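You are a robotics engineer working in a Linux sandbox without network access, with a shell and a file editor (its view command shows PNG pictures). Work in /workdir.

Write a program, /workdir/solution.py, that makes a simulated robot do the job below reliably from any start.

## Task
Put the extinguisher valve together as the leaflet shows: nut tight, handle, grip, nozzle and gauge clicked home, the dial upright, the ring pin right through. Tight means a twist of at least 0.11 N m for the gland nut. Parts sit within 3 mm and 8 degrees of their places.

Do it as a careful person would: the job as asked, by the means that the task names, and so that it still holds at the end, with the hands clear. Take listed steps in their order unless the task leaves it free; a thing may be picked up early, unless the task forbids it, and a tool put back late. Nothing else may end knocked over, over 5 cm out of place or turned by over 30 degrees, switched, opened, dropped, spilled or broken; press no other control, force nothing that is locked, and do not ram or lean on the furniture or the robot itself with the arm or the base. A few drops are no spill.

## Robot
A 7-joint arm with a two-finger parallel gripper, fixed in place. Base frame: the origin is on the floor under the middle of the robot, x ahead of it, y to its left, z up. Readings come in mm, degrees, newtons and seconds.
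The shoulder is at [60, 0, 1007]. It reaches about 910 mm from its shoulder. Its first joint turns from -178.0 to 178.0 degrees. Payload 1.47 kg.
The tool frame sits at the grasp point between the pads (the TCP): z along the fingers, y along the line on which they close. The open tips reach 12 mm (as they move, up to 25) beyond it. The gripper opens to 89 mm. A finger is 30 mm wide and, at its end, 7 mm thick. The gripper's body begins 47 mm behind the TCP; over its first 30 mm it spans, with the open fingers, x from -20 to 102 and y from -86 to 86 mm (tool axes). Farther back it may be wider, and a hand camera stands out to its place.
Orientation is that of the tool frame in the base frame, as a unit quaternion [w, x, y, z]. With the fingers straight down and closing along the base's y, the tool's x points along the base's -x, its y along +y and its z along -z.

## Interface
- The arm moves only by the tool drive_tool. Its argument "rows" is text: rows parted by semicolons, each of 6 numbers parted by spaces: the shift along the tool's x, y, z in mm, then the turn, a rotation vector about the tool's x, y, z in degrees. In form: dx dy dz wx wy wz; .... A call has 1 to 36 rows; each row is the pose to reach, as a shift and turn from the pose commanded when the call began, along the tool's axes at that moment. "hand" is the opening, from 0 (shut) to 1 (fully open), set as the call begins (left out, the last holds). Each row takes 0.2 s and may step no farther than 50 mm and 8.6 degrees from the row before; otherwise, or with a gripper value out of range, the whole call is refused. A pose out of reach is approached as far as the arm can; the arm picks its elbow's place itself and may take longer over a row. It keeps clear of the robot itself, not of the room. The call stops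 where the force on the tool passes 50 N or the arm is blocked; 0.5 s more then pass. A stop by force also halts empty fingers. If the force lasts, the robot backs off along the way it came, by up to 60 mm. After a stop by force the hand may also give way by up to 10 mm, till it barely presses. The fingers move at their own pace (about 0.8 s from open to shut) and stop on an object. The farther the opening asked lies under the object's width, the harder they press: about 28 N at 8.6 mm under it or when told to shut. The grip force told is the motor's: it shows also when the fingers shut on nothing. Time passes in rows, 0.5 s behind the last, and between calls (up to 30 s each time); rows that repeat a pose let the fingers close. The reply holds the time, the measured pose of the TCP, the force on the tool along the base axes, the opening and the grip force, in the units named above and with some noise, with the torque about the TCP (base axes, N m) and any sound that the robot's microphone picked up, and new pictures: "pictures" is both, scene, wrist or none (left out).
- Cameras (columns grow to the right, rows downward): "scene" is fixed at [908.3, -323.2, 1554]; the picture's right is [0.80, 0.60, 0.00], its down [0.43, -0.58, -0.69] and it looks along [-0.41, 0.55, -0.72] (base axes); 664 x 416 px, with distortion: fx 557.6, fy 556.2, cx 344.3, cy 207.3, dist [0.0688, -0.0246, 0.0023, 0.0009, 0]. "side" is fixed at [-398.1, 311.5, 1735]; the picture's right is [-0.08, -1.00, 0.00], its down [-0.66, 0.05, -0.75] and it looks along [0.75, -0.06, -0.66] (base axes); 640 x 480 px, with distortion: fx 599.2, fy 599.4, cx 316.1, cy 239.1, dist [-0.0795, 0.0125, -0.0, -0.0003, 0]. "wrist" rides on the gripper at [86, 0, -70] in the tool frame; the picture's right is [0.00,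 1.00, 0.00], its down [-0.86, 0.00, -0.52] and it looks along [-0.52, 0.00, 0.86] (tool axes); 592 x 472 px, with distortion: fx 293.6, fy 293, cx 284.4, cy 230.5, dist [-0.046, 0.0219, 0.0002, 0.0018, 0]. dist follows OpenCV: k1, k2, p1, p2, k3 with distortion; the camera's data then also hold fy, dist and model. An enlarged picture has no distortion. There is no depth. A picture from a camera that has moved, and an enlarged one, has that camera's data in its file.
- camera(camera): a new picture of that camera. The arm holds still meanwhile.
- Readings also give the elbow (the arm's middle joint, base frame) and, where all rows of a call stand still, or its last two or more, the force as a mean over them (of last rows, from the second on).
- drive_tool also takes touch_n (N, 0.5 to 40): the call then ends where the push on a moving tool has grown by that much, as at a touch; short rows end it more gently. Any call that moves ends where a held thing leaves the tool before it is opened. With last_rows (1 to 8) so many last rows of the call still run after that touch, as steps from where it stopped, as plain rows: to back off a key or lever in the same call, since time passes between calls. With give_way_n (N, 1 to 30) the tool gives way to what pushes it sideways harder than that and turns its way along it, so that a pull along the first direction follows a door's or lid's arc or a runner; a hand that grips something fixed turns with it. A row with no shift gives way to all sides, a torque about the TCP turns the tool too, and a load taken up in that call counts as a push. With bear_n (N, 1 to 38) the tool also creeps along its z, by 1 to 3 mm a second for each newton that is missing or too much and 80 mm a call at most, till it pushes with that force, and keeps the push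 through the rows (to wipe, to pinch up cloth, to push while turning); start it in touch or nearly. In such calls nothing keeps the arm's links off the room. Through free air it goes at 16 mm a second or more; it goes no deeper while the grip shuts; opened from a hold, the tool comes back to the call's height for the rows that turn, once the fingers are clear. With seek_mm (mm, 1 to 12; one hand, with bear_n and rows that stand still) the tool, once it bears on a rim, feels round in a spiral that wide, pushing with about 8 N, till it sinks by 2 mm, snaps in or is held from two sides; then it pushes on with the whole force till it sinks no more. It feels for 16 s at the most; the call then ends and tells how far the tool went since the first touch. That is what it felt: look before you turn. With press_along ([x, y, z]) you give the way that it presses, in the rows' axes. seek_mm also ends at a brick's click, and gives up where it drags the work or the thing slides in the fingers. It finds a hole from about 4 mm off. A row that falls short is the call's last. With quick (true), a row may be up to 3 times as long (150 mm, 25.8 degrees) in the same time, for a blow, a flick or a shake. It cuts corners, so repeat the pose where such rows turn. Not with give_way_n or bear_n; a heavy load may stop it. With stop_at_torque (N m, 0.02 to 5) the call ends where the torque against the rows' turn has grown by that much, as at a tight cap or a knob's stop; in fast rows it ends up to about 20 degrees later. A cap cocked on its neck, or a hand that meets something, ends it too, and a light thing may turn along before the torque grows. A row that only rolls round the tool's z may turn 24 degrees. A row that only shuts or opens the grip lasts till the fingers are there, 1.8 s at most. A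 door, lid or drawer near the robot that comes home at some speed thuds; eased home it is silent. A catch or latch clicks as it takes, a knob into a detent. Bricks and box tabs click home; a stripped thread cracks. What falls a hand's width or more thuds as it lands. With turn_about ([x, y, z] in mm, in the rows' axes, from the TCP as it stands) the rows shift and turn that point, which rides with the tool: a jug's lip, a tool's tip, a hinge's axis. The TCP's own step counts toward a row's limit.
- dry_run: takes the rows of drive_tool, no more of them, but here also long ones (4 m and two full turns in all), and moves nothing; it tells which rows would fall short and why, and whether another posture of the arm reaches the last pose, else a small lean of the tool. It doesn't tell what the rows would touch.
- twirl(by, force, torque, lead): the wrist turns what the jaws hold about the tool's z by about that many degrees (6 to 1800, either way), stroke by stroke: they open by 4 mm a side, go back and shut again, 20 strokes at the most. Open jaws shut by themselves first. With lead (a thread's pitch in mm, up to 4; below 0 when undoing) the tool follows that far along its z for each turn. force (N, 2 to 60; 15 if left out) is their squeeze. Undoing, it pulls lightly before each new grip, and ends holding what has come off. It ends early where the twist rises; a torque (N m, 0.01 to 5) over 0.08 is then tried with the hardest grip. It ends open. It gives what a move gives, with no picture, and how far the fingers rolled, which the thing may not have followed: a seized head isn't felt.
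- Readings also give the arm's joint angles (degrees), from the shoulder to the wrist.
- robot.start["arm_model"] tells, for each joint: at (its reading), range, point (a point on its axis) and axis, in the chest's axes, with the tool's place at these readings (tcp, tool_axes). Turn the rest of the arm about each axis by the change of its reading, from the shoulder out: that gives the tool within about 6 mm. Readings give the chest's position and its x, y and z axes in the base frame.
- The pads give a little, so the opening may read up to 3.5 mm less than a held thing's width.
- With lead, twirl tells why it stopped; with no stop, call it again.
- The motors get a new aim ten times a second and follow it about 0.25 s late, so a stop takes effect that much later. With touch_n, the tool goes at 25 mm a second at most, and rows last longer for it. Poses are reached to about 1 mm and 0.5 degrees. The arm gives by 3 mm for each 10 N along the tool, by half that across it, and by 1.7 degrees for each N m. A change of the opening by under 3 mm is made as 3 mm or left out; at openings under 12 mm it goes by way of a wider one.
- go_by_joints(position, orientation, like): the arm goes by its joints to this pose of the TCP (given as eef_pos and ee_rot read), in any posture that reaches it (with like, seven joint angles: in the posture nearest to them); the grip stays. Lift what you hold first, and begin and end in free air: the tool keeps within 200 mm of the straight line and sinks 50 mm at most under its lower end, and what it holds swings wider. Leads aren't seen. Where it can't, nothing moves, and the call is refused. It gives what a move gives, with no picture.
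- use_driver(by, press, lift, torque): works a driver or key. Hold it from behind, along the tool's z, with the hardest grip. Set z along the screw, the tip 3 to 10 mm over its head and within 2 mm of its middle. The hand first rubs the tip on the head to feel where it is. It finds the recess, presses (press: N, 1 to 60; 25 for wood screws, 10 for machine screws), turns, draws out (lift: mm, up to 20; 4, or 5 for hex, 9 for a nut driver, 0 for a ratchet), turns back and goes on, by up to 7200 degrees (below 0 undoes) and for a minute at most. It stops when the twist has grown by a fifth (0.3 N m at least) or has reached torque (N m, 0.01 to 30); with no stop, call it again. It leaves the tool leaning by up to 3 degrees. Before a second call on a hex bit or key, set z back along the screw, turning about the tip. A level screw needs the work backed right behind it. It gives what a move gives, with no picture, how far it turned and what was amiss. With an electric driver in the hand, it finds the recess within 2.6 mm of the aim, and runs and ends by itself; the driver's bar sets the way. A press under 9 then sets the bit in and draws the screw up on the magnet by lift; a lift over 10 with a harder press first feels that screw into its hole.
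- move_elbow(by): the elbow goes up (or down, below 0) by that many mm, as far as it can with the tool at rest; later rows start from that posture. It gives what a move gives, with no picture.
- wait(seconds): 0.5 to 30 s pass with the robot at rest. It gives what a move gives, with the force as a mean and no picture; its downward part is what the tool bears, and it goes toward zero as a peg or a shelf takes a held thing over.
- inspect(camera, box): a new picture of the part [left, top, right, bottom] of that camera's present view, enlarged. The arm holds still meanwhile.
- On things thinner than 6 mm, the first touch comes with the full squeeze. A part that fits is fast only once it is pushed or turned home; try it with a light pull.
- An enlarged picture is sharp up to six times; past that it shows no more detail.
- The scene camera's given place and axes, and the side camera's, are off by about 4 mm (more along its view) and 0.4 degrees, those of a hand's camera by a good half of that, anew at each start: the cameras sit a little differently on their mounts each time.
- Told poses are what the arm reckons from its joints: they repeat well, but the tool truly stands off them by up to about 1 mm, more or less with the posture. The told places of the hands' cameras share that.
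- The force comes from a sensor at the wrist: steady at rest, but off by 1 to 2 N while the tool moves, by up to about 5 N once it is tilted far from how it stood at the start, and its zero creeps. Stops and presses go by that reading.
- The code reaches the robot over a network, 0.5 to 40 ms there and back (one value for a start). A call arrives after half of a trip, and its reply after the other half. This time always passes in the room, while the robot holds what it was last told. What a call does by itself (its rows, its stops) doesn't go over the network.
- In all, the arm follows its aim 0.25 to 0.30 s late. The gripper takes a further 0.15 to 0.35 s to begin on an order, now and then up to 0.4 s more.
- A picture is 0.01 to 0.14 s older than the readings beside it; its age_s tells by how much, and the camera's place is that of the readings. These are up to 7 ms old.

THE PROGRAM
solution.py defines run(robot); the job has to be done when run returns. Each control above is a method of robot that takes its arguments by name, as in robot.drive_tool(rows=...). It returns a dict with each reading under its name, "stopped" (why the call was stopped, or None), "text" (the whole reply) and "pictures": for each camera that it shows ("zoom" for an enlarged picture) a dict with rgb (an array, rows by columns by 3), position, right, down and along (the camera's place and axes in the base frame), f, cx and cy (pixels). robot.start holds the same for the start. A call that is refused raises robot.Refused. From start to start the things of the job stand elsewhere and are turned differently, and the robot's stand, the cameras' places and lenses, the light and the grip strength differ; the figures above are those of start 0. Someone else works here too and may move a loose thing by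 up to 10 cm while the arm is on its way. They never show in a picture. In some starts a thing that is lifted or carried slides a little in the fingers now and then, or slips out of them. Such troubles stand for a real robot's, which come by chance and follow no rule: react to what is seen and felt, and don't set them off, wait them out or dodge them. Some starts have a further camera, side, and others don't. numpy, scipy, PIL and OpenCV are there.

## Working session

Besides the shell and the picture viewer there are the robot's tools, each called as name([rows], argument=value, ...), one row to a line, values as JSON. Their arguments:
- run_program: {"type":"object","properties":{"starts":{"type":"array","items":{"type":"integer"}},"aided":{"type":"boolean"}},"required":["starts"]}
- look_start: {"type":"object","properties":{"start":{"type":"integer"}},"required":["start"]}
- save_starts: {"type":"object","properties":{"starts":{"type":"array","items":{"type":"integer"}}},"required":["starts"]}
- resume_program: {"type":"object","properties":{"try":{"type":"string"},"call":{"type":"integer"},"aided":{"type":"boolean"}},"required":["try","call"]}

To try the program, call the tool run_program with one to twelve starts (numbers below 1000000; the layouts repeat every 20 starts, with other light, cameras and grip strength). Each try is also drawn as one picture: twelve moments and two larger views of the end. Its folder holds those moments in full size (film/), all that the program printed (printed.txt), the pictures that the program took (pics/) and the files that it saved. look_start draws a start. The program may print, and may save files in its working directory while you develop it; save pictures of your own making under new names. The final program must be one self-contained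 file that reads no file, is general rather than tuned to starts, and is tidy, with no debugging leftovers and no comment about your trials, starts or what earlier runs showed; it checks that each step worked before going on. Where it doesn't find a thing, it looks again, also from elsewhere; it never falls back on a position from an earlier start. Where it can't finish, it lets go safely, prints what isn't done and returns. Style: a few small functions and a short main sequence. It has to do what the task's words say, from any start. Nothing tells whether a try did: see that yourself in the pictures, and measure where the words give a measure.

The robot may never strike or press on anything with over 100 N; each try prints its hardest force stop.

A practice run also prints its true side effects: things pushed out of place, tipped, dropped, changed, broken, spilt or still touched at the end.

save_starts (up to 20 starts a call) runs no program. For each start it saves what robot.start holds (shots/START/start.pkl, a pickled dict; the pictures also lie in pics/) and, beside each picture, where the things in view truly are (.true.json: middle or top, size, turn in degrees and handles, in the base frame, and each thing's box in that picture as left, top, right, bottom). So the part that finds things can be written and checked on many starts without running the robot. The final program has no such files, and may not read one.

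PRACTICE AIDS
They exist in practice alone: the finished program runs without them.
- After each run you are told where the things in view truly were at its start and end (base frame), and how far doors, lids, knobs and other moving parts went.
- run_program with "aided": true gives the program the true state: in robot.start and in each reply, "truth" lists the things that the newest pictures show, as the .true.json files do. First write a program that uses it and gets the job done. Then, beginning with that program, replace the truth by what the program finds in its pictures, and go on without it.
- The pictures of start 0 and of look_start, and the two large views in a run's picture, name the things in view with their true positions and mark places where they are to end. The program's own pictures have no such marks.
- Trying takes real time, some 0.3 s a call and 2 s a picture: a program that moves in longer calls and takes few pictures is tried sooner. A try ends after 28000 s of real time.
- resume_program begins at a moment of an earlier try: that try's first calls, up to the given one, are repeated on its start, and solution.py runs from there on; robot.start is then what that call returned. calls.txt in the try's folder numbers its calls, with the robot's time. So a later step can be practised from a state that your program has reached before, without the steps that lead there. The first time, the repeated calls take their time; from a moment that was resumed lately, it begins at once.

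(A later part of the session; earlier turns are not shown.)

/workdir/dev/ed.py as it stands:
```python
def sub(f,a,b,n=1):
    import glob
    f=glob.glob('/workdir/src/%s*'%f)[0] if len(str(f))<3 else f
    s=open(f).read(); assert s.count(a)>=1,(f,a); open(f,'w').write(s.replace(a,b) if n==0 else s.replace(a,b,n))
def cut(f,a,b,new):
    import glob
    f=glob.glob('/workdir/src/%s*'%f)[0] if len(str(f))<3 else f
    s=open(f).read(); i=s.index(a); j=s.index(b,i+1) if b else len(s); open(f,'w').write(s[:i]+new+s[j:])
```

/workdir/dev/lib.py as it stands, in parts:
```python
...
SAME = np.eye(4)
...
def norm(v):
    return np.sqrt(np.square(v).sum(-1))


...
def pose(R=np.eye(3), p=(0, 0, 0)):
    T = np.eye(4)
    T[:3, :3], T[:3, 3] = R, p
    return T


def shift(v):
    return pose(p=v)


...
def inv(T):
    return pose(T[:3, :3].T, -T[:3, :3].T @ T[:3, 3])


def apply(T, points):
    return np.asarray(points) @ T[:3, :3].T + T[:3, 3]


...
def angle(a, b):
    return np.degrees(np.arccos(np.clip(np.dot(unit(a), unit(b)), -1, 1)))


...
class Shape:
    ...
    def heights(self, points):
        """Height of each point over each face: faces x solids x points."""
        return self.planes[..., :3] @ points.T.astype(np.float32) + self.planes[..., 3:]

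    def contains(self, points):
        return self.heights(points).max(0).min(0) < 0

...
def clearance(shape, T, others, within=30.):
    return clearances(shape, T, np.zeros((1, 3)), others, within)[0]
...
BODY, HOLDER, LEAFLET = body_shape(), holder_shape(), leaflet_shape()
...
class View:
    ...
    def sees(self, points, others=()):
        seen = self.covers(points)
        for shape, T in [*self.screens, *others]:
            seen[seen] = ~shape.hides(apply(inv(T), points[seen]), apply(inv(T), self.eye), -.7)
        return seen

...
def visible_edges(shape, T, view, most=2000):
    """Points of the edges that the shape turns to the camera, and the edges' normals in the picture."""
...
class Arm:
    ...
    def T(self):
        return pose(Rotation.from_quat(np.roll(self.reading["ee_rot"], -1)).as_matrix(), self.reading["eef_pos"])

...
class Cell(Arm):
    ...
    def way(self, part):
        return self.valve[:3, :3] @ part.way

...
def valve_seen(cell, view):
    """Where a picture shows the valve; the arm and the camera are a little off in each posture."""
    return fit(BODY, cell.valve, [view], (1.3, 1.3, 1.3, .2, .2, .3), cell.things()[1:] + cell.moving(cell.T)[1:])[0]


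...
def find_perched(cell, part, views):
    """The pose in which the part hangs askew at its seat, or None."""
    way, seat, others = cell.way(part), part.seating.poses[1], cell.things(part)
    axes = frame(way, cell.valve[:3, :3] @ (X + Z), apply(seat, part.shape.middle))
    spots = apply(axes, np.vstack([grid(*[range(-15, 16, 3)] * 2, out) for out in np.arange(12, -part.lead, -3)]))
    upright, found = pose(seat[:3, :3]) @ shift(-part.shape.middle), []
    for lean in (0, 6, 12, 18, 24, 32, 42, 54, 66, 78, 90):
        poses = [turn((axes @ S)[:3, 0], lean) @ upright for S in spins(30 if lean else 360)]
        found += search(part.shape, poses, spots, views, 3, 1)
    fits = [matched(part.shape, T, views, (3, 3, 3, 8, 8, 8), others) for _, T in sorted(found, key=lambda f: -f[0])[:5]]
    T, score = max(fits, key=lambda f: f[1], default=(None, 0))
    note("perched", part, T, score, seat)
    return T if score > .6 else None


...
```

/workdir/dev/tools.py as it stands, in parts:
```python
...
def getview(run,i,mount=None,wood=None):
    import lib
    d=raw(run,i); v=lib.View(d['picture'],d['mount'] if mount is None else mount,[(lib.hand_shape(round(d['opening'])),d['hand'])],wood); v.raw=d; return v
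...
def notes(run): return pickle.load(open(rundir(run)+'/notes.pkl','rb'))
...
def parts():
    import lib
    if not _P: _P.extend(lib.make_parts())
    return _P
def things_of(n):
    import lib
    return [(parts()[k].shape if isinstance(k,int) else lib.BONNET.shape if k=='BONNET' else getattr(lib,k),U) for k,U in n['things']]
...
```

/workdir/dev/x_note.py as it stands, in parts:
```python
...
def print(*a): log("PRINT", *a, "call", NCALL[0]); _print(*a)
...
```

```bash
cd /workdir && cat src/7_find.py src/8_plan.py; cat dev/t31.py; cat dev/x_drop2.py; cat dev/build.sh
```

```text
# ---------------------------------------------------------------- finding the things

WORK_PLACE = grid(range(-345, 440, 3), range(-230, 210, 3))


def sight_valve(cell, view):
    """Placements of the valve's jig at the blue patches of a picture, as (score, pose)."""
    mask = cv2.morphologyEx((view.colours()[0] > .5).astype(np.uint8), cv2.MORPH_CLOSE, np.ones((5, 5)))
    _, _, sizes, centres = cv2.connectedComponentsWithStats(mask)
    found = []
    for size, centre in zip(sizes[1:, 4], centres[1:]):
        spot = view.on_plane(centre, cell.table + 10) - 10 * Z
        area = size * (norm(spot - view.eye) / view.f) ** 2 / max(.2, unit(view.eye - spot)[2])
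        if 1500 < area < 20000 and norm((spot - cell.chain.shoulder)[:2]) < 1000:
            facing = [S for S in spins(10) if S[:3, 1] @ (spot - cell.chain.shoulder) > 0]
            found += search(BODY, facing, spot + grid(*[range(-24, 25, 3)] * 2), [view], 4, 1)
    return found


def valve_sightings(cell):
    """Likely poses of the valve: from the fixed cameras first, then from the wrist on a round over the bench."""
    fixed = [View(picture) for name, picture in cell.robot.start["pictures"].items() if name != "wrist"]
    rounds = ([cell.look((cell.chain.shoulder + 520 * heading(a)) * [1, 1, 0] + cell.table * Z, 600, 0, 65, 500)]
              for a in (15, -35, 65, -80, 110))
    for views in chain([fixed], rounds):
        found = sorted((f for view in views for f in sight_valve(cell, view)), key=lambda f: -f[0])
        yield from (T for score, T in found[:2] if score > .55)


def measure_valve(cell, T):
    """Fit the valve body from many sides, and measure on it how the wrist camera sits on its mount. True if it fits."""
    cell.fixtures = [(BODY, T), (LEAFLET, T @ shift(150 * Y))]
    views = [cell.look(apply(T, 45 * Z), 110, 0, 70, 320)]
    pixels = views[0].rgb.reshape(-1, 3)
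    cell.wood = views[0].wood = np.median(pixels[pixels[:, 0] > 1.2 * pixels[:, 2]], 0)
    turns = [pose(T[:3, :3]) @ turn(Z, a) for a in range(-12, 13, 3)]
    found = search(BODY, turns, T[:3, 3] + grid(*[range(-20, 21, 2)] * 2), views, 2.5, 1)
    if not found:
        return False
    T = found[0][1]
    ways = [(-75, 45, 200), (-40, 60, 420), (0, 78, 185, 0), (0, 78, 400, 90), (0, 78, 185, 180), (0, 78, 400, 270),
            (40, 60, 420), (75, 45, 200), (0, 42, 200)]
    views += [cell.look(apply(T, 50 * Z), 80, *way) for way in ways]
    T, score = fit(BODY, T, views, (6, 6, 10, .02, .02, 4), mount_play=(3, 3, 5, .4, .4, .4),
                   reaches=(6, 5, 4, 3, 2.5, 2, 1.5, 1.2, .8, .6, .5))
    if score > .35:
        cell.valve, cell.mount = T, inv(views[0].told) @ views[0].T
        cell.fixtures = [(BODY, T), (LEAFLET, T @ shift(150 * Y))]
    return score > .35


def find_valve(cell):
    if not any(measure_valve(cell, T) for T in valve_sightings(cell)):
        raise Lost("the valve body was not found")


def survey(cell, side):
    """Pictures of the whole work place, from two directions."""
    tiles = apply(cell.valve, grid((-200, 30, 260), (-105, 80)))
    return cell.screened([cell.look(tile, 150, side + k, 58, 400) for k in (-35, 35) for tile in tiles])


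def coloured(views, colour, points):
    """For each point, the share of the pictures that show the colour there."""
    votes, count = np.zeros(len(points)), np.zeros(len(points))
    for view in views:
        seen = view.read(view.clear, points)
        votes += seen * view.read(view.evidence(view.f / 120)[BINS + COLOURS.index(colour)], points) / 100
        count += seen
    return votes / np.maximum(count, 1)


def find_fixtures(cell, views):
    """The leaflet, the parts' holder and the outline of the bench."""
    area, facing = apply(cell.valve, WORK_PLACE), pose(cell.valve[:3, :3])
    spots = apply(cell.valve, grid(range(-150, 151, 5), range(125, 230, 4)))
    spots = spots[(coloured(views, "bright", spots + apply(facing, (0, 4, 9))) > .5)
                  & (coloured(views, "wood", spots - apply(facing, 9 * Y)) > .5)]
    leaflet = search(LEAFLET, [facing @ turn(Z, a) for a in np.arange(-21, 21, 1.2)], spots, views, 4, 1)
    spots = area[coloured(views, "dark", area + 18 * Z) > .5]
    spots = spots[np.mean([coloured(views, "dark", spots + 18 * Z + 48 * d) for d in around(Z, 12)], 0) > .75]
    holder = search(HOLDER, spins(3, 180), spots, views, 3.5, 1)
    if leaflet and leaflet[0][0] > .45:
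        cell.fixtures[1] = LEAFLET, leaflet[0][1]
    if holder and holder[0][0] > .45:
        cell.fixtures[2:] = [(HOLDER, fit(HOLDER, holder[0][1], views, (4, 4, .2, 0, 0, 3), reaches=(4, 3, 2, 1.5, 1))[0])]
    cell.outline = ConvexHull(area[coloured(views, "wood", area) > .9][:, :2]).equations


def floor_spots(cell):
    """Points of the work place, each at the height of what is there to lie on."""
    spots = apply(cell.valve, WORK_PLACE)
    spots = spots[cell.from_edge(spots) > -10]
    for shape, T in cell.fixtures:
        covered = shape.contains(apply(inv(T), spots + 6 * Z))
        if shape is LEAFLET:
            spots = spots[~covered]
        else:
            spots[covered, 2] += 17.8 if shape is HOLDER else 9.8
    return spots


@dataclass(eq=False)
class Sighting:
    part: Part
    pose: np.ndarray
    rest: int
    score: float
    doubt: float            # how unusual it is to lie like that
    lean: float             # how unusual it is to lean there

    @property
    def middle(self):
        return apply(self.pose, self.part.shape.middle)

    def about_turned(self):
        return replace(self, pose=shift(self.middle) @ turn(Z, 180) @ shift(-self.middle) @ self.pose)

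    def overlaps(self, other):
        return clearance(self.part.shape, self.pose, [(other.part.shape, other.pose)], 0) < -1.5 or norm(self.middle - other.middle) < 8


def ranked(sightings):
    return sorted((f for f in sightings if f.score > .4), key=lambda f: -f.score)


def refine(cell, sighting, views, slack, loose=False):
    """The sighting fitted closely and rated. A loose fit lets the part lean."""
    play = (3, 3, 3, 6, 6, 6) if loose else (3, 3, .6, 0, 0, 8)
    T, score = matched(sighting.part.shape, sighting.pose, views, play, cell.fixtures[2:], slack=slack)
    return replace(sighting, pose=T, score=score - sighting.doubt - sighting.lean * loose)


def trials(cell, part, views, floor):
    """The ways in which a part may lie, as (number of the rest, pose, spots where its colour shows)."""
    sockets = [s for shape, T in cell.fixtures if shape is HOLDER and part.sunk for s in apply(T, SOCKETS)]
    for socket in sockets:
        if norm((floor - socket)[:, :2]).min(initial=9) < 5:
            yield 0, SAME, socket + grid((-2, 0, 2), (-2, 0, 2), part.sunk)
    for number, rest in enumerate(part.rests):
        colour, landmark = part.landmark(rest)
        yield number, rest, floor[coloured(views, colour, floor + landmark) > .45]


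def sightings(cell, part, views, slack, floor, expected=()):
    """Distinct likely placements of a part, best first. Unless it is expected here, rarer rests are tried only if need be."""
    found = [refine(cell, Sighting(part, T, 0, 0, .03, .1), views, slack) for T in expected]
    for number, rest, spots in trials(cell, part, views, floor):
        for score, T in search(part.shape, part.placements(rest, part.headings), spots, views, slack):
            borne = cell.from_edge(apply(T, part.shape.middle)) > 4
            if score > .4 and borne and (rest is SAME or clearance(part.shape, T, cell.fixtures, 0) > -4.5):
                perched = rest is not SAME and bottom(part.shape, T) > cell.table + 5
                doubt, lean = .03 * min(number, 2) + .08 * perched, .04 if rest is SAME else .15
                found.append(refine(cell, Sighting(part, T, number, score, doubt, lean), views, slack))
        if not expected and any(f.score > .7 for f in found):
            break
    found = ranked(found + [refine(cell, f.about_turned(), views, slack) for f in ranked(found)[:3]])
    found = ranked(found + [refine(cell, f, views, slack, True) for f in found[:2]])
    return [f for i, f in enumerate(found) if not any(f.overlaps(better) for better in found[:i])]


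def recognise(cell, views, slack, floor, wanted=None, expected=()):
    """Sightings of all loose things, best first. One that shares its place with another loses by it."""
    found = []
    for part in [BONNET, *(p for p in cell.parts[::-1] if not p.home)]:
        found += sightings(cell, part, views, slack, floor, expected if part is wanted else ())
        for f in found:
            if f.part is part and f.score > .75 and not wanted and part is not BONNET:
                floor = floor[~part.shape.contains(apply(inv(f.pose), floor * [1, 1, 0] + f.middle * Z))]
    rivals = [max((g.score for g in found if g is not f and g.overlaps(f)), default=0) for f in found]
    return ranked(replace(f, score=f.score - .2 * ramp(rival - f.score, -.1, .2)) for f, rival in zip(found, rivals))


def allotted(parts, found):
    """One sighting for as many of the parts as can have one, no two in the same place, with the best total score."""
    found = [f for f in found if f.part in parts]
    merit, choices = np.zeros((len(parts), len(found))), {}
    for f in reversed(found):
        slot = parts.index(f.part), next(i for i, g in enumerate(found) if g.overlaps(f))
        merit[slot], choices[slot] = f.score - .3, f
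    return [choices[slot] for slot in zip(*linear_sum_assignment(merit, maximize=True)) if slot in choices]


def take_stock(cell, side):
    """Survey the bench and note where each thing is most likely to be."""
    views = survey(cell, side)
    find_fixtures(cell, views)
    found, loose = recognise(cell, views, 3, floor_spots(cell)), [p for p in cell.parts if not p.home]
    chosen = allotted(loose, found)
    cell.strangers = [(BONNET.shape, f.pose) for f in found
                      if f.part is BONNET and f.score > .6 and not any(f.overlaps(g) for g in chosen)]
    for part in loose:
        guesses = sorted((f for f in found if f.part is part), key=lambda f: f not in chosen)[:3]
        part.guesses = [f.pose for f in guesses]
        if guesses and (part.pose is None or guesses[0].score > .7):
            part.pose = part.guesses[0]


def examine(cell, part, T, least=.55):
    """Look closely at where the part should be, and take over its exact pose if it is there."""
    middle, radius = apply(T, part.shape.middle), part.shape.radius
    views = [cell.look(middle, 1.15 * radius + 22, side, 52, 190 + radius, subject=part) for side in (-50, 50)]
    cell.fixtures[2:] = [(HOLDER, fit(HOLDER, U, views, (1, 1, .1, 0, 0, .5), cell.things()[3:])[0]) for _, U in cell.fixtures[2:]]
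    floor = floor_spots(cell)
    floor = floor[norm((floor - middle)[:, :2]) < radius + 20]
    found = [f for f in recognise(cell, cell.screened(views), 2.4, floor, part, [T]) if f.part is part and f.score > least]
    if found:
        part.pose, part.rest = found[0].pose, found[0].rest
    return bool(found)


def locate(cell, part):
    """Find the part exactly; if it is not where it was last seen, survey the bench again from other sides."""
    if part.pose is not None and examine(cell, part, part.pose):
        return
    for side, least in ((0, .52), (40, .48), (-40, .44)):
        part.pose = None
        take_stock(cell, side)
        if any(examine(cell, part, guess, least) for guess in part.guesses):
            return
    part.pose = None
    raise Lost(f"the {part.name} was not found")


# ---------------------------------------------------------------- choosing holds

MARGIN = 9      # how much wider than a part the fingers open


@dataclass(eq=False)
class Plan:
    """One hold, with the part's pose and the arm's posture where it is taken and where it is brought."""
    cost: float
    group: Holds
    grasp: np.ndarray
    poses: list
    postures: list
    seating: bool


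class Site:
    """How easily each of a part's holds can be had while the part is at some pose."""

    def __init__(self, cell, part, T, overrun=(0, 0, 0)):
        self.cell, self.part, self.overrun, self.rated = cell, part, overrun, {}
        self.floor = min(cell.table, bottom(part.shape, T))
        self.poses = np.array([T @ S for S in part.symmetries])
        goals = np.array([self.poses @ group.grasp for group in part.holds])
        self.strain, self.postures = np.full(goals.shape[:2], np.inf), np.zeros((*goals.shape[:2], 7))
        downward = goals[..., 2, 2] < .1
        if downward.any():
            self.postures[downward], self.strain[downward] = cell.chain.postures(goals[downward], cell.table)

    def rate(self, number):
        """Costs of a group's holds for each of the part's equivalent poses."""
        if number not in self.rated:
            group, strain = self.part.holds[number], self.strain[number]
            costs = self.rated[number] = np.full((len(strain), len(group.costs)), np.inf)
            for i in np.argsort(strain):
                T = self.poses[i] @ group.grasp
                moves = group.shifts @ T[:3, :3].T + self.overrun
                low = bottom(hand_shape(group.width), T) + moves[:, 2] - self.floor
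                if strain[i] < costs.min() + 1 and low.max() > 0:
                    gaps = clearances(hand_shape(group.width, MARGIN), T, moves, self.cell.things(self.part), 8)
                    crowding = 4 * ramp(low, 3, 0) + 5 * ramp(gaps, 3, .3) + ramp(gaps, 8, 3)
                    costs[i] = np.where((low > 0) & (gaps > .3), strain[i] + crowding, np.inf)
        return self.rated[number]


def best_hold(here, there, seating):
    """The cheapest Plan that takes the part from one site to the other, or None."""
    groups, best = here.part.holds, None
    bounds = here.strain.min(1) + there.strain.min(1) + [g.costs.min() if g.seats or not seating else np.inf for g in groups]
    for n in np.argsort(bounds):
        if bounds[n] >= (best.cost if best else np.inf):
            break
        costs = groups[n].costs + here.rate(n).min(0) + there.rate(n).min(0)
        k = costs.argmin()
        if costs[k] < (best.cost if best else np.inf):
            ends = [(site, site.rate(n)[:, k].argmin()) for site in (here, there)]
            best = Plan(costs[k], groups[n], groups[n].grasp @ shift(groups[n].shifts[k]),
                        [site.poses[i] for site, i in ends], [site.postures[n, i] for site, i in ends], seating)
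    return best


def free_spots(cell, part):
    """Places on the bench to set the part down at: the roomiest within easy reach first."""
    spots = apply(cell.valve, grid(range(-260, 281, 20), range(-180, 141, 20)))
    spots = spots[cell.from_edge(spots) > part.shape.radius + 12]
    clouds = [apply(T, shape.cloud[::4]) for shape, T in cell.things(part)]
    room = np.min([norm(spots[:, None, :2] - cloud[:, :2]).min(1) for cloud in clouds], 0) - part.shape.radius
    reach = norm((spots - cell.chain.shoulder)[:, :2])
    cost = ((reach - 520) / 110) ** 2 + 4 * ramp(room, 80, 0) + 2 * ramp(cell.from_edge(spots), 110, 30)
    floor, chosen = floor_spots(cell), []
    for i in np.argsort(cost):
        level = floor[norm(floor - spots[i]).argmin()]
        if room[i] > 5 and norm(level - spots[i]) < 4 and all(norm(spots[i] - other) > 90 for other in chosen):
            chosen.append(spots[i])
    return chosen[:2]


def stood(part, T, spot):
    """The pose, turned like T, in which the part stands on a spot."""
    return shift(spot - apply(T, part.shape.middle) * [1, 1, 0] - bottom(part.shape, T) * Z) @ T


def ledges(cell, part):
    """Poses in which the pin lies on the holder with its ring over the edge, where the fingers can reach below it."""
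    tips = ((0, 2, -30), (0, 2, 30), (90, 32, 0))
    flat = [S @ turn(Z, side) @ shift((out, aside, 19.7)) @ turn(Y, 90) @ turn(Z, 90) for S in spins(180) for side, out, aside in tips]
    poses = [T @ U for shape, T in cell.fixtures if shape is HOLDER for U in flat]
    return [T for T in poses if clearance(part.shape, T, cell.things(part)[3:], 5) > 4]


def cheapest(site, goals):
    """The best Plan from a site to one of the goals, its cost including the way on from there; or None."""
    plans = [(best_hold(site, goal, onward == 0), onward) for goal, onward in goals]
    return min((replace(p, cost=p.cost + onward) for p, onward in plans if p), key=lambda p: p.cost, default=None)


def best_stopover(cell, part, here, seat):
    """A Plan that sets the part down so that it can be taken better; or None."""
    spots, known = free_spots(cell, part), [(seat, 0)]
    for T in part.stopovers:
        places = [stood(part, U, spot) for spot, U in product(spots, part.placements(T, 12))]
        sites = [Site(cell, part, U) for U in (ledges(cell, part) if part.name == "ring pin" else places)]
        onward = [cheapest(site, known) for site in sites]
        goals = sorted(((site, 3 + (p.cost if p else 30)) for site, p in zip(sites, onward)), key=lambda g: g[1])
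        plan = cheapest(here, goals)
        if plan:
            return plan
        known += goals[:4]


def choose_plan(cell, part):
    """Straight to the seat if that is handy, else by way of the bench; or None. A dial has to be read from above first."""
    here, seat = Site(cell, part, part.pose), Site(cell, part, cell.valve @ part.seat, 1.5 * part.clicks * cell.way(part))
    plans = [best_hold(here, seat, True)] if part.name != "gauge" or part.pose[2, 2] > .9 else [None]
    if not plans[0] or plans[0].cost > 9:
        plans.append(best_stopover(cell, part, here, seat))
    return min(filter(None, plans), key=lambda p: p.cost, default=None)


"""t31.py K: find_perched on logged seat checks where the part was not at its seat"""
from tools import *
import lib, re, time
from lib import *
from t14 import load_cell
import types
last=[]
lib.note=lambda w,p=None,T=None,s=0,b=None: last.append((T,s))
cases=[]
for d in sorted(glob.glob('/workdir/runs/03[4-7]_start*')):
    run=tuple(map(int,re.findall(r'(\d+)_start(\d+)',d)[0]))
    cases+=[(run,n) for n in notes(run) if n['what']=='final' and n['part'] and (n['score']<.6 or norm(n['T'][:3,3]-n['before'][:3,3])>3 and n['part']!=2)]
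out=[]
for run,n in cases[int(sys.argv[1])::2]:
    part=parts()[n['part']]; V=n['valve']; th=things_of(n)
    cell=types.SimpleNamespace(valve=V,way=lambda p:V[:3,:3]@p.way,things=lambda *p:th,moving=lambda T:[0],T=SAME)
    part.seating=types.SimpleNamespace(poses=[0,shift(-part.settles*cell.way(part))@n['before']])
    views=[getview(run,k,None,n['wood']) for k in (n['pic']-1,n['pic'])]
    for v in views: v.T=V@inv(valve_seen(cell,v))@v.T
    t=time.time(); find_perched(cell,part,views); T,s=last[-1]; c=np.array(n['truth']['centre'])
    near=norm(c-apply(n['before'],part.shape.middle))<35
    if near: print(run,part.name,'%.2f>%.2f'%(n['score'],s),'err',None if T is None else (apply(T,part.shape.middle)-c).round(1),'tilt',n['truth'].get('tilt'),None if T is None else round(angle(T[:3,2],Z)),'%ds'%(time.time()-t))
    else: out.append('%s %.2f'%(part.name.split()[-1],s))
print('absent:',', '.join(sorted(out)))
_cellcall, DROPPED, COUNT, RNG = Cell.call, set(), [0, 0], []
def _dropping(self, control, **k):
    r = _cellcall(self, control, **k)
    part = self.held
    if not part: COUNT[0] = 0; return r
    if not RNG: RNG.append(np.random.default_rng(int(abs(self.valve[0, 3]) * 100) + 7))
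    if COUNT[0] == 0: COUNT[1] = RNG[0].integers(2, 8)
    COUNT[0] += control != "inspect"
    if part.name not in DROPPED and COUNT[0] >= COUNT[1] and part.plan.seating:
        DROPPED.add(part.name); at = apply(inv(self.valve), apply(self.carried, part.shape.middle)).round()
        rows = ";".join(["0 0 0 0 0 0"] * 5)
        Arm.call(self, "drive_tool", rows=rows, hand=min(1, (self.opening + 8) / 89))
        Arm.call(self, "drive_tool", rows=rows)
        t = truth_of(part); log("DROPPED", part.name, "from", at, "to", apply(inv(self.valve), t["centre"]).round(), t.get("tilt"), "call", NCALL[0])
        return _cellcall(self, "drive_tool", rows=rows, hand=0)
    return r
Cell.call = _dropping
#!/bin/bash
# usage: build.sh [extra dev files...]  -> solution.py ; dev/lib.py is the importable copy without extras
cd /workdir; cat src/*.py > dev/lib.py; cat dev/lib.py "$@" > solution.py; python3 -m py_compile solution.py
```

```bash
cd /workdir && cat > dev/t32.py <<'EOF'
"""t32.py K: features of find_perched fits on logged seat checks where the part was not at its seat"""
from tools import *
import lib, re, time
from lib import *
import types
last=[]
lib.note=lambda w,p=None,T=None,s=0,b=None: last.append((T,s))
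cases=[]
for d in sorted(glob.glob('/workdir/runs/03[4-7]_start*')):
    run=tuple(map(int,re.findall(r'(\d+)_start(\d+)',d)[0]))
    cases+=[(run,n) for n in notes(run) if n['what']=='final' and n['part'] and (n['score']<.6 or norm(n['T'][:3,3]-n['before'][:3,3])>3 and n['part']!=2)]
for run,n in cases[int(sys.argv[1])::2]:
    part=parts()[n['part']]; V=n['valve']; th=things_of(n)
    cell=types.SimpleNamespace(valve=V,way=lambda p:V[:3,:3]@p.way,things=lambda *p:th,moving=lambda T:[0],T=SAME)
    part.seating=types.SimpleNamespace(poses=[0,shift(-part.settles*cell.way(part))@n['before']])
    views=[getview(run,k,None,n['wood']) for k in (n['pic']-1,n['pic'])]
    for v in views: v.T=V@inv(valve_seen(cell,v))@v.T
    res=find_perched(cell,part,views); T,s=last[-1]; c=np.array(n['truth']['centre'])
    near=norm(c-apply(n['before'],part.shape.middle))<35
    if T is None or s<.5: 
        if near: print('MISSED',run,part.name,s)
        continue
    cloud=apply(T,part.shape.cloud)
    inside=np.any([sh.heights(apply(inv(U),cloud)).max(0).min(0)<-1 for sh,U in th],0).mean()
    vis=[round(float(v.sees(visible_edges(part.shape,T,v)[0],th).mean()),2) for v in views]
    print('TRUE ' if near else 'false',run,part.name,'%.2f'%s,'clear %.1f'%clearance(part.shape,T,th),'inside %.2f'%inside,'vis',vis,'mid',apply(inv(V)@T,part.shape.middle).round(),'lean',round(angle(T[:3,2],n['before'][:3,2])), res is not None)
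EOF
(dev/py dev/t32.py 0 > /tmp/t32_0.txt 2>&1 & dev/py dev/t32.py 1 > /tmp/t32_1.txt 2>&1; wait); sort /tmp/t32_0.txt /tmp/t32_1.txt
```

```text
TRUE  (37, 64) grip 0.80 clear -0.7 inside 0.00 vis [0.96, 0.93] mid [-31.  -1. 119.] lean 23 True
TRUE  (37, 69) nozzle 0.82 clear -3.8 inside 0.14 vis [0.31, 0.94] mid [54. -6. 59.] lean 12 True
TRUE  (37, 69) nozzle 0.94 clear -4.4 inside 0.14 vis [0.84, 0.94] mid [53. -4. 57.] lean 11 True
TRUE  (37, 69) nozzle 0.95 clear -3.8 inside 0.13 vis [0.85, 0.95] mid [53. -5. 58.] lean 13 True
TRUE  (37, 69) nozzle 0.97 clear -4.6 inside 0.14 vis [0.82, 0.94] mid [53. -3. 58.] lean 8 True
TRUE  (37, 69) nozzle 0.97 clear -4.7 inside 0.14 vis [0.82, 0.94] mid [53. -4. 57.] lean 11 True
TRUE  (37, 70) grip 0.86 clear -0.2 inside 0.00 vis [0.95, 0.92] mid [-33.  -0. 118.] lean 23 True
TRUE  (37, 79) stem 0.79 clear -5.6 inside 0.28 vis [0.63, 0.63] mid [  2.   4. 107.] lean 28 True
TRUE  (37, 79) stem 0.87 clear -5.6 inside 0.25 vis [0.7, 0.7] mid [  2.   4. 108.] lean 26 True
TRUE  (37, 79) stem 0.88 clear -5.5 inside 0.26 vis [0.68, 0.69] mid [  2.   4. 108.] lean 27 True
false (34, 0) gland nut 0.52 clear -0.8 inside 0.00 vis [0.97, 1.0] mid [  8. -15. 124.] lean 27 False
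false (34, 0) ring pin 0.51 clear -6.8 inside 0.30 vis [0.25, 0.15] mid [-11. -14.  97.] lean 77 False
false (34, 0) ring pin 0.51 clear -6.9 inside 0.37 vis [0.22, 0.11] mid [-11. -14.  96.] lean 81 False
false (34, 0) ring pin 0.53 clear -5.8 inside 0.28 vis [0.15, 0.15] mid [-11. -17.  97.] lean 91 False
false (34, 0) ring pin 0.54 clear -6.4 inside 0.24 vis [0.38, 0.33] mid [-13. -17.  96.] lean 77 False
false (34, 0) stem 0.56 clear -5.6 inside 0.27 vis [0.21, 0.66] mid [ 6. -2. 89.] lean 79 False
false (34, 2) stem 0.66 clear -7.3 inside 0.59 vis [0.2, 0.19] mid [ 0.  3. 90.] lean 35 True
false (34, 3) gland nut 0.54 clear -1.2 inside 0.00 vis [1.0, 0.97] mid [-13.  -3. 129.] lean 63 False
false (34, 3) stem 0.70 clear -5.7 inside 0.55 vis [0.2, 0.17] mid [ 0.  3. 88.] lean 41 True
false (34, 36) gland nut 0.64 clear 2.5 inside 0.00 vis [0.88, 1.0] mid [ 15.   3. 135.] lean 70 True
false (34, 36) stem 0.67 clear -5.6 inside 0.25 vis [0.2, 0.66] mid [ 8.  3. 92.] lean 53 True
false (34, 37) gland nut 0.62 clear 6.0 inside 0.00 vis [0.69, 0.94] mid [ 15.  15. 138.] lean 78 True
false (34, 37) ring pin 0.53 clear -5.5 inside 0.28 vis [0.17, 0.17] mid [-12. -17.  97.] lean 91 False
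false (34, 37) stem 0.66 clear -5.5 inside 0.21 vis [0.21, 0.7] mid [11.  6. 88.] lean 66 True
false (34, 5) gland nut 0.72 clear 1.4 inside 0.00 vis [1.0, 1.0] mid [ 15.  15. 124.] lean 41 True
false (34, 5) stem 0.69 clear -5.7 inside 0.50 vis [0.23, 0.15] mid [ 0.  5. 87.] lean 42 True
false (35, 0) stem 0.59 clear -9.9 inside 0.71 vis [0.17, 0.17] mid [ 1.  1. 87.] lean 31 False
false (35, 16) gland nut 0.57 clear 2.9 inside 0.00 vis [1.0, 1.0] mid [ 12.  15. 129.] lean 43 False
false (35, 16) stem 0.69 clear -5.6 inside 0.32 vis [0.05, 0.63] mid [ 9.  6. 88.] lean 63 True
false (35, 17) gland nut 0.66 clear 5.9 inside 0.00 vis [0.68, 0.92] mid [ 15.  15. 138.] lean 79 True
false (35, 17) stem 0.77 clear -6.2 inside 0.48 vis [0.18, 0.28] mid [ 5.  3. 88.] lean 40 True
false (35, 2) ring pin 0.55 clear -5.9 inside 0.31 vis [0.17, 0.13] mid [-12. -16.  97.] lean 91 False
false (35, 2) stem 0.67 clear -5.7 inside 0.53 vis [0.25, 0.18] mid [ 1.  4. 89.] lean 43 True
false (35, 3) gauge 0.56 clear -8.0 inside 0.40 vis [0.4, 0.61] mid [ 10. -18.  54.] lean 68 False
false (35, 3) gland nut 0.57 clear -0.8 inside 0.00 vis [1.0, 0.95] mid [-16.  -3. 124.] lean 33 False
false (35, 3) ring pin 0.59 clear -5.6 inside 0.33 vis [0.16, 0.15] mid [-11. -17.  97.] lean 90 False
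false (35, 3) stem 0.74 clear -5.7 inside 0.56 vis [0.19, 0.17] mid [-0.  3. 88.] lean 41 True
false (35, 5) gauge 0.61 clear -12.6 inside 0.40 vis [0.43, 0.61] mid [ 11. -19.  61.] lean 67 True
false (35, 5) gland nut 0.66 clear 3.1 inside 0.00 vis [0.97, 1.0] mid [ 16.  12. 130.] lean 62 True
false (35, 5) stem 0.74 clear -8.5 inside 0.72 vis [0.16, 0.17] mid [-0.  1. 87.] lean 33 True
false (37, 68) gauge 0.56 clear -13.9 inside 0.45 vis [0.42, 0.46] mid [  4. -18.  57.] lean 89 False
false (37, 68) ring pin 0.59 clear -6.3 inside 0.32 vis [0.17, 0.14] mid [-13. -16.  97.] lean 91 False
false (37, 69) gauge 0.55 clear -8.6 inside 0.45 vis [0.4, 0.51] mid [  5. -18.  53.] lean 65 False
false (37, 69) ring pin 0.57 clear -5.8 inside 0.33 vis [0.15, 0.14] mid [-11. -17.  97.] lean 90 False
false (37, 70) gland nut 0.61 clear -0.4 inside 0.00 vis [1.0, 0.99] mid [  0.   3. 136.] lean 71 True
false (37, 70) stem 0.68 clear -5.5 inside 0.31 vis [0.07, 0.63] mid [ 9.  4. 88.] lean 65 True
```

```bash
cd /workdir && dev/py - <<'EOF'
from ed import *
sub(9,'''    upright, found = pose(seat[:3, :3]) @ shift(-part.shape.middle), []
''','''    spots = spots[~BODY.contains(apply(inv(cell.valve), spots))]
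    upright, found = pose(seat[:3, :3]) @ shift(-part.shape.middle), []
''')
sub(9,"return T if score > .6 else None","return T if score > .75 else None")
EOF
bash dev/build.sh dev/x_log.py dev/x_note.py
(dev/py dev/t32.py 0 > /tmp/t32_0.txt 2>&1 & dev/py dev/t32.py 1 > /tmp/t32_1.txt 2>&1; wait); sort /tmp/t32_0.txt /tmp/t32_1.txt | awk '{ if ($1!="false" || $0 ~ / 0\.(6[3-9]|7|8)[0-9]* clear/) print }'
```

```text
TRUE  (37, 64) grip 0.80 clear -0.7 inside 0.00 vis [0.96, 0.93] mid [-31.  -1. 119.] lean 23 True
TRUE  (37, 69) nozzle 0.82 clear -3.8 inside 0.14 vis [0.31, 0.94] mid [54. -6. 59.] lean 12 True
TRUE  (37, 69) nozzle 0.94 clear -4.4 inside 0.14 vis [0.84, 0.94] mid [53. -4. 57.] lean 11 True
TRUE  (37, 69) nozzle 0.95 clear -3.8 inside 0.13 vis [0.85, 0.95] mid [53. -5. 58.] lean 13 True
TRUE  (37, 69) nozzle 0.97 clear -4.6 inside 0.14 vis [0.82, 0.94] mid [53. -3. 58.] lean 8 True
TRUE  (37, 69) nozzle 0.97 clear -4.7 inside 0.14 vis [0.82, 0.94] mid [53. -4. 57.] lean 11 True
TRUE  (37, 70) grip 0.86 clear -0.2 inside 0.00 vis [0.95, 0.92] mid [-33.  -0. 118.] lean 23 True
TRUE  (37, 79) stem 0.79 clear -5.6 inside 0.28 vis [0.63, 0.63] mid [  2.   4. 107.] lean 28 True
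TRUE  (37, 79) stem 0.79 clear -5.6 inside 0.37 vis [0.53, 0.52] mid [  1.   3. 105.] lean 26 True
TRUE  (37, 79) stem 0.87 clear -5.6 inside 0.25 vis [0.7, 0.7] mid [  2.   4. 108.] lean 26 True
false (34, 36) gland nut 0.64 clear 2.5 inside 0.00 vis [0.88, 1.0] mid [ 15.   3. 135.] lean 70 False
false (34, 36) stem 0.69 clear -5.6 inside 0.30 vis [0.12, 0.66] mid [10.  6. 88.] lean 63 False
false (34, 37) stem 0.66 clear -5.5 inside 0.21 vis [0.21, 0.7] mid [11.  6. 88.] lean 66 False
false (34, 5) gland nut 0.72 clear 1.4 inside 0.00 vis [1.0, 1.0] mid [ 15.  15. 124.] lean 41 False
false (35, 16) stem 0.69 clear -5.6 inside 0.32 vis [0.05, 0.63] mid [ 9.  6. 88.] lean 63 False
false (35, 17) gland nut 0.66 clear 5.9 inside 0.00 vis [0.68, 0.92] mid [ 15.  15. 138.] lean 79 False
false (35, 5) gland nut 0.66 clear 3.1 inside 0.00 vis [0.97, 1.0] mid [ 16.  12. 130.] lean 62 False
false (37, 70) stem 0.66 clear -5.5 inside 0.23 vis [0.16, 0.69] mid [11.  1. 87.] lean 66 False
```

```bash
cd /workdir && timeout 550 dev/py dev/mock.py 3 14 2>&1 | tail -15
```

```text
3 11111111 328 calls 47s
14 11111111 239 calls 16s
```

run_program(starts=[64], aided=true)

```text
start 64: the program ran to its end; ended at 860 s after 443 calls; force stops 0; side effects: none; picture: runs/038_start64/film.png
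truly, at the start (base frame, mm): valve spring middle [645.0, -178.0, 762.0], turned 61.0 degrees; valve stem middle [464.0, -183.0, 772.0], turned -22.0 degrees; ring pin middle [575.0, -297.0, 791.0], turned -90.0 degrees; gland nut middle [512.0, -234.0, 758.0], turned 166.0 degrees; carrying handle middle [673.0, -49.0, 769.0], turned 160.0 degrees; squeeze grip middle [517.0, 16.0, 758.0], turned -37.0 degrees; pressure gauge middle [741.0, -469.0, 762.0], turned -30.0 degrees; nozzle middle [548.0, -443.0, 759.0], turned 61.0 degrees; valve parts holder middle [513.0, -328.0, 762.0], turned -90.0 degrees
truly, at the end (base frame, mm): valve spring middle [587.0, -185.0, 826.0], turned 38.0 degrees; valve stem middle [587.0, -185.0, 851.0], turned -7.0 degrees; ring pin middle [576.0, -173.0, 870.0], turned -90.0 degrees; gland nut middle [587.0, -185.0, 848.0], turned 167.0 degrees; carrying handle middle [588.0, -152.0, 855.0], turned -91.0 degrees; squeeze grip middle [587.0, -155.0, 882.0], turned -91.0 degrees; pressure gauge middle [555.0, -185.0, 811.0], turned -90.0 degrees; nozzle middle [587.0, -233.0, 810.0], turned -178.0 degrees; valve parts holder middle [513.0, -328.0, 763.0], turned -91.0 degrees
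```

```bash
cd /workdir && bash dev/build.sh dev/x_log.py dev/x_note.py dev/x_drop2.py && tail -3 solution.py
```

```text
        return _cellcall(self, "drive_tool", rows=rows, hand=0)
    return r
Cell.call = _dropping
```

run_program(starts=[64,66,69,70,79,41], aided=true)

```text
start 64: the program ran to its end; ended at 1162 s after 660 calls; force stops 0; side effects: none; picture: runs/039_start64/film.png
truly, at the start (base frame, mm): valve spring middle [645.0, -178.0, 762.0], turned 61.0 degrees; valve stem middle [464.0, -183.0, 772.0], turned -22.0 degrees; ring pin middle [575.0, -297.0, 791.0], turned -90.0 degrees; gland nut middle [512.0, -234.0, 758.0], turned 166.0 degrees; carrying handle middle [673.0, -49.0, 769.0], turned 160.0 degrees; squeeze grip middle [517.0, 16.0, 758.0], turned -37.0 degrees; pressure gauge middle [741.0, -469.0, 762.0], turned -30.0 degrees; nozzle middle [548.0, -443.0, 759.0], turned 61.0 degrees; valve parts holder middle [513.0, -328.0, 762.0], turned -90.0 degrees
truly, at the end (base frame, mm): valve spring middle [587.0, -185.0, 826.0], turned 29.0 degrees; valve stem middle [587.0, -185.0, 851.0], turned -6.0 degrees; ring pin middle [609.0, -130.0, 763.0], turned -166.0 degrees; gland nut middle [587.0, -185.0, 848.0], turned 154.0 degrees; carrying handle middle [587.0, -152.0, 855.0], turned -90.0 degrees; squeeze grip middle [587.0, -155.0, 882.0], turned -90.0 degrees; pressure gauge middle [741.0, -469.0, 762.0], turned -30.0 degrees; nozzle middle [548.0, -443.0, 759.0], turned 61.0 degrees; valve parts holder middle [513.0, -328.0, 763.0], turned -90.0 degrees
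the spring slipped out of the fingers; trying again
the stem slipped out of the fingers; trying again
the gland nut slipped out of the fingers; trying again
the grip did not go in; trying again
the ring pin slipped out of the fingers; trying again
the fingers cannot get at the ring pin; trying again
the fingers cannot get at the ring pin; trying again
the fingers cannot get at the ring pin; trying again
the fingers cannot get at the ring pin; trying again
the fingers cannot get at the ring pin; trying again
the fingers cannot get at the ring pin; trying again
the fingers cannot get at the ring pin; trying again
the fingers cannot get at the ring pin; trying again
the fingers cannot get at the ring pin; trying again
the fingers cannot get at the ring pin; trying again
the fingers cannot get at the ring pin; trying again
the fingers cannot get at the ring pin; trying again
no free way was found; trying again
the fingers cannot get at the ring pin; trying again
the fingers cannot get at the ring pin; trying again
no free way was found; trying again
the fingers cannot get at the ring pin; trying again
Stopped: the ring pin could not be fitted. Not done: ring pin, gauge, nozzle.

start 66: the program ran to its end; ended at 1282 s after 661 calls; force stops 0; side effects: none; picture: runs/039_start66/film.png
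truly, at the start (base frame, mm): valve spring middle [334.0, 139.0, 762.0], turned 5.0 degrees; valve stem middle [658.0, 201.0, 772.0], turned -153.0 degrees; ring pin middle [552.0, 148.0, 791.0], turned -40.0 degrees; gland nut middle [432.0, 124.0, 758.0], turned -151.0 degrees; carrying handle middle [430.0, 399.0, 769.0], turned 168.0 degrees; squeeze grip middle [344.0, 223.0, 758.0], turned -21.0 degrees; pressure gauge middle [563.0, 243.0, 762.0], turned 158.0 degrees; nozzle middle [623.0, 24.0, 759.0], turned 164.0 degrees; valve parts holder middle [535.0, 80.0, 762.0], turned -40.0 degrees
truly, at the end (base frame, mm): valve spring middle [441.0, 249.0, 826.0], turned 5.0 degrees; valve stem middle [440.0, 249.0, 851.0], turned -140.0 degrees; ring pin middle [424.0, 250.0, 870.0], turned 135.0 degrees; gland nut middle [440.0, 249.0, 848.0], turned 28.0 degrees; carrying handle middle [417.0, 272.0, 855.0], turned -45.0 degrees; squeeze grip middle [419.0, 270.0, 882.0], turned -45.0 degrees; pressure gauge middle [113.0, -160.0, 58.0], turned -40.0 degrees; nozzle middle [623.0, 24.0, 759.0], turned 164.0 degrees; valve parts holder middle [535.0, 80.0, 763.0], turned -40.0 degrees
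the spring slipped out of the fingers; trying again
the stem slipped out of the fingers; trying again
the gland nut was not gripped properly; trying again
the gland nut slipped out of the fingers; trying again
the grip slipped out of the fingers; trying again
the ring pin has slid too far in the fingers; trying again
the gauge slipped out of the fingers; trying again
Stopped: the gauge was not found. Not done: gauge, nozzle.

start 69: the program ran to its end; ended at 1537 s after 851 calls; force stops 0; side effects: none; picture: runs/039_start69/film.png
truly, at the start (base frame, mm): valve spring middle [491.0, 258.0, 762.0], turned 177.0 degrees; valve stem middle [662.0, 299.0, 772.0], turned 115.0 degrees; ring pin middle [715.0, 176.0, 791.0], turned -46.0 degrees; gland nut middle [527.0, 182.0, 758.0], turned 163.0 degrees; carrying handle middle [498.0, 417.0, 769.0], turned 122.0 degrees; squeeze grip middle [424.0, 297.0, 758.0], turned -167.0 degrees; pressure gauge middle [847.0, 81.0, 762.0], turned -23.0 degrees; nozzle middle [759.0, 56.0, 759.0], turned 94.0 degrees
truly, at the end (base frame, mm): valve spring middle [582.0, 248.0, 826.0], turned 127.0 degrees; valve stem middle [582.0, 248.0, 851.0], turned 111.0 degrees; ring pin middle [851.0, 26.0, 752.0], turned 16.0 degrees; gland nut middle [581.0, 249.0, 848.0], turned 178.0 degrees; carrying handle middle [558.0, 272.0, 855.0], turned -45.0 degrees; squeeze grip middle [560.0, 270.0, 882.0], turned -45.0 degrees; pressure gauge middle [847.0, 81.0, 763.0], turned -23.0 degrees; nozzle middle [767.0, 45.0, 759.0], turned -53.0 degrees
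the spring slipped out of the fingers; trying again
the gland nut slipped out of the fingers; trying again
the gland nut is no longer where it was; trying again
the grip did not go in; trying again
the ring pin slipped out of the fingers; trying again
the fingers cannot get at the ring pin; trying again
the fingers cannot get at the ring pin; trying again
the fingers cannot get at the ring pin; trying again
the fingers cannot get at the ring pin; trying again
the fingers cannot get at the ring pin; trying again
the fingers cannot get at the ring pin; trying again
the fingers cannot get at the ring pin; trying again
the fingers cannot get at the ring pin; trying again
the fingers cannot get at the ring pin; trying again
the fingers cannot get at the ring pin; trying again
the fingers cannot get at the ring pin; trying again
the fingers cannot get at the ring pin; trying again
the fingers cannot get at the ring pin; trying again
the fingers cannot get at the ring pin; trying again
the fingers cannot get at the ring pin; trying again
the fingers cannot get at the ring pin; trying again
the fingers cannot get at the ring pin; trying again
Stopped: the ring pin could not be fitted. Not done: ring pin, gauge, nozzle.

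start 70: the program ran to its end; ended at 947 s after 452 calls; force stops 0; side effects: none; picture: runs/039_start70/film.png
truly, at the start (base frame, mm): valve spring middle [356.0, 322.0, 762.0], turned 168.0 degrees; valve stem middle [494.0, 344.0, 772.0], turned -56.0 degrees; ring pin middle [565.0, 192.0, 791.0], turned -40.0 degrees; gland nut middle [374.0, 166.0, 758.0], turned -42.0 degrees; carrying handle middle [385.0, 408.0, 769.0], turned 147.0 degrees; squeeze grip middle [286.0, 263.0, 758.0], turned -169.0 degrees; pressure gauge middle [744.0, 139.0, 762.0], turned 136.0 degrees; nozzle middle [619.0, 55.0, 759.0], turned 159.0 degrees; valve parts holder middle [549.0, 124.0, 762.0], turned -40.0 degrees; leaflet middle [616.0, 437.0, 883.0], turned -44.0 degrees
truly, at the end (base frame, mm): valve spring middle [441.0, 249.0, 826.0], turned -49.0 degrees; valve stem middle [439.0, 249.0, 852.0], turned 2.0 degrees; ring pin middle [565.0, 192.0, 791.0], turned -40.0 degrees; gland nut middle [440.0, 249.0, 848.0], turned -103.0 degrees; carrying handle middle [399.0, 229.0, 848.0], turned 17.0 degrees; squeeze grip middle [286.0, 263.0, 758.0], turned -169.0 degrees; pressure gauge middle [744.0, 139.0, 762.0], turned 136.0 degrees; nozzle middle [619.0, 55.0, 759.0], turned 159.0 degrees; valve parts holder middle [549.0, 124.0, 762.0], turned -40.0 degrees; leaflet middle [616.0, 437.0, 883.0], turned -44.0 degrees
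the spring slipped out of the fingers; trying again
the stem slipped out of the fingers; trying again
the gland nut slipped out of the fingers; trying again
the handle slipped out of the fingers; trying again
Stopped: the handle was not found. Not done: handle, grip, ring pin, gauge, nozzle.

start 79: the program ran to its end; ended at 2198 s after 1290 calls; force stops 0; side effects: none; picture: runs/039_start79/film.png
truly, at the start (base frame, mm): valve spring middle [725.0, 82.0, 762.0], turned -20.0 degrees; valve stem middle [489.0, 191.0, 772.0], turned 157.0 degrees; ring pin middle [649.0, 209.0, 791.0], turned -56.0 degrees; gland nut middle [411.0, 230.0, 758.0], turned -20.0 degrees; carrying handle middle [467.0, 460.0, 769.0], turned 70.0 degrees; squeeze grip middle [347.0, 324.0, 758.0], turned 149.0 degrees; pressure gauge middle [753.0, 249.0, 762.0], turned 170.0 degrees; nozzle middle [632.0, 123.0, 786.0], turned 124.0 degrees
truly, at the end (base frame, mm): valve spring middle [546.0, 284.0, 826.0], turned -17.0 degrees; valve stem middle [546.0, 284.0, 851.0], turned 41.0 degrees; ring pin middle [530.0, 285.0, 870.0], turned -45.0 degrees; gland nut middle [546.0, 284.0, 848.0], turned 29.0 degrees; carrying handle middle [523.0, 307.0, 855.0], turned -45.0 degrees; squeeze grip middle [525.0, 305.0, 882.0], turned -45.0 degrees; pressure gauge middle [523.0, 262.0, 811.0], turned -45.0 degrees; nozzle middle [580.0, 249.0, 813.0], turned -136.0 degrees
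the spring slipped out of the fingers; trying again
the stem slipped out of the fingers; trying again
the handle slipped out of the fingers; trying again
the handle slipped out of the fingers; trying again
the grip did not go in; trying again
the grip slipped out of the fingers; trying again
the ring pin slipped out of the fingers; trying again
the fingers met something at the ring pin; trying again
the gauge slipped out of the fingers; trying again
the nozzle slipped out of the fingers; trying again
the nozzle has slid too far in the fingers; trying again

start 41: the program ran to its end; ended at 1108 s after 611 calls; force stops 0; side effects: valve gauge on the floor; picture: runs/039_start41/film.png
truly, at the start (base frame, mm): valve spring middle [704.0, -18.0, 780.0], turned 93.0 degrees; valve stem middle [735.0, 194.0, 772.0], turned 18.0 degrees; ring pin middle [750.0, 78.0, 791.0], turned -46.0 degrees; gland nut middle [540.0, 121.0, 758.0], turned 66.0 degrees; carrying handle middle [563.0, 392.0, 769.0], turned -38.0 degrees; squeeze grip middle [440.0, 273.0, 758.0], turned -137.0 degrees; pressure gauge middle [851.0, 130.0, 762.0], turned -174.0 degrees; nozzle middle [747.0, -10.0, 786.0], turned 134.0 degrees
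truly, at the end (base frame, mm): valve spring middle [617.0, 213.0, 826.0], turned 95.0 degrees; valve stem middle [617.0, 213.0, 851.0], turned 35.0 degrees; ring pin middle [600.0, 214.0, 870.0], turned -45.0 degrees; gland nut middle [617.0, 214.0, 848.0], turned 99.0 degrees; carrying handle middle [594.0, 237.0, 855.0], turned -45.0 degrees; squeeze grip middle [595.0, 235.0, 882.0], turned -45.0 degrees; pressure gauge middle [206.0, 413.0, 15.0], turned 131.0 degrees; nozzle middle [747.0, -10.0, 786.0], turned 134.0 degrees
the handle slipped out of the fingers; trying again
the grip slipped out of the fingers; trying again
the ring pin slipped out of the fingers; trying again
the gauge slipped out of the fingers; trying again
Stopped: the gauge was not found. Not done: gauge, nozzle.
```

```bash
cd /workdir && for d in runs/0{20,21,22,23,24,25,26,27,28,29,30,31,32,36,38}_start*; do [ -f $d/printed.txt ] && echo "$d: $(grep -c slipped $d/printed.txt) $(grep -h 'slipped\|slid' $d/printed.txt | sed 's/ out of the fingers; trying again//; s/the //' | tr '\n' ';' | cut -c1-150)"; done 2>/dev/null | awk '$2>0 || NF>2' ; ls -d runs/0{20,21,22,23,24,25,26,27,28,29,30,31,32,36,38}_start* 2>/dev/null | wc -l; grep -h DROPPED runs/039_*/log.txt runs/037_*/log.txt | grep -i 'gauge\|pin' | cut -c1-160
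```

```text
runs/023_start2: 1 ring pin slipped;
runs/024_start18: 2 handle slipped;handle slipped;
runs/027_start1: 3 grip slipped;grip slipped;grip slipped;
runs/027_start18: 0 grip has slid too far in the fingers; trying again;
runs/028_start1: 2     raise Trouble(f"{part.name} slipped out of the fingers");<run_path>.Trouble: grip slipped out of the fingers;
runs/030_start1: 1 gland nut slipped;
runs/036_start47: 1 ring pin slipped;
runs/036_start53: 1 spring slipped;
runs/036_start54: 2 handle slipped;grip slipped;nozzle has slid too far in the fingers; trying again;
46
DROPPED ring pin from [143. -27. 275.] to [179. -52.  19.] 90 call 379
DROPPED gauge from [ -1. -47.  59.] to [-432. -149. -736.] 90 call 490
DROPPED ring pin from [-12. -62. 119.] to [-55.  22.  13.] 108 call 333
DROPPED ring pin from [-12. -62. 119.] to [ -5. -74.  83.] 11 call 453
DROPPED gauge from [  46. -109.  367.] to [  57. -521. -692.] 180 call 569
DROPPED ring pin from [  9.   0. 271.] to [348.  36.   2.] 90 call 522
DROPPED ring pin from [126.  19. 237.] to [129.  13.  41.] 8 call 663
DROPPED gauge from [  1. -48.  61.] to [  -6. -155.   15.] 90 call 871
DROPPED ring pin from [-13. -61. 119.] to [-116.  -82.    2.] 90 call 462
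DROPPED gauge from [ -38. -107.  205.] to [ -69. -362. -731.] 128 call 623
DROPPED ring pin from [131.  17. 297.] to [174. 129.   3.] 90 call 377
DROPPED gauge from [ -44. -160.  256.] to [104. -86.  13.] 180 call 548
```

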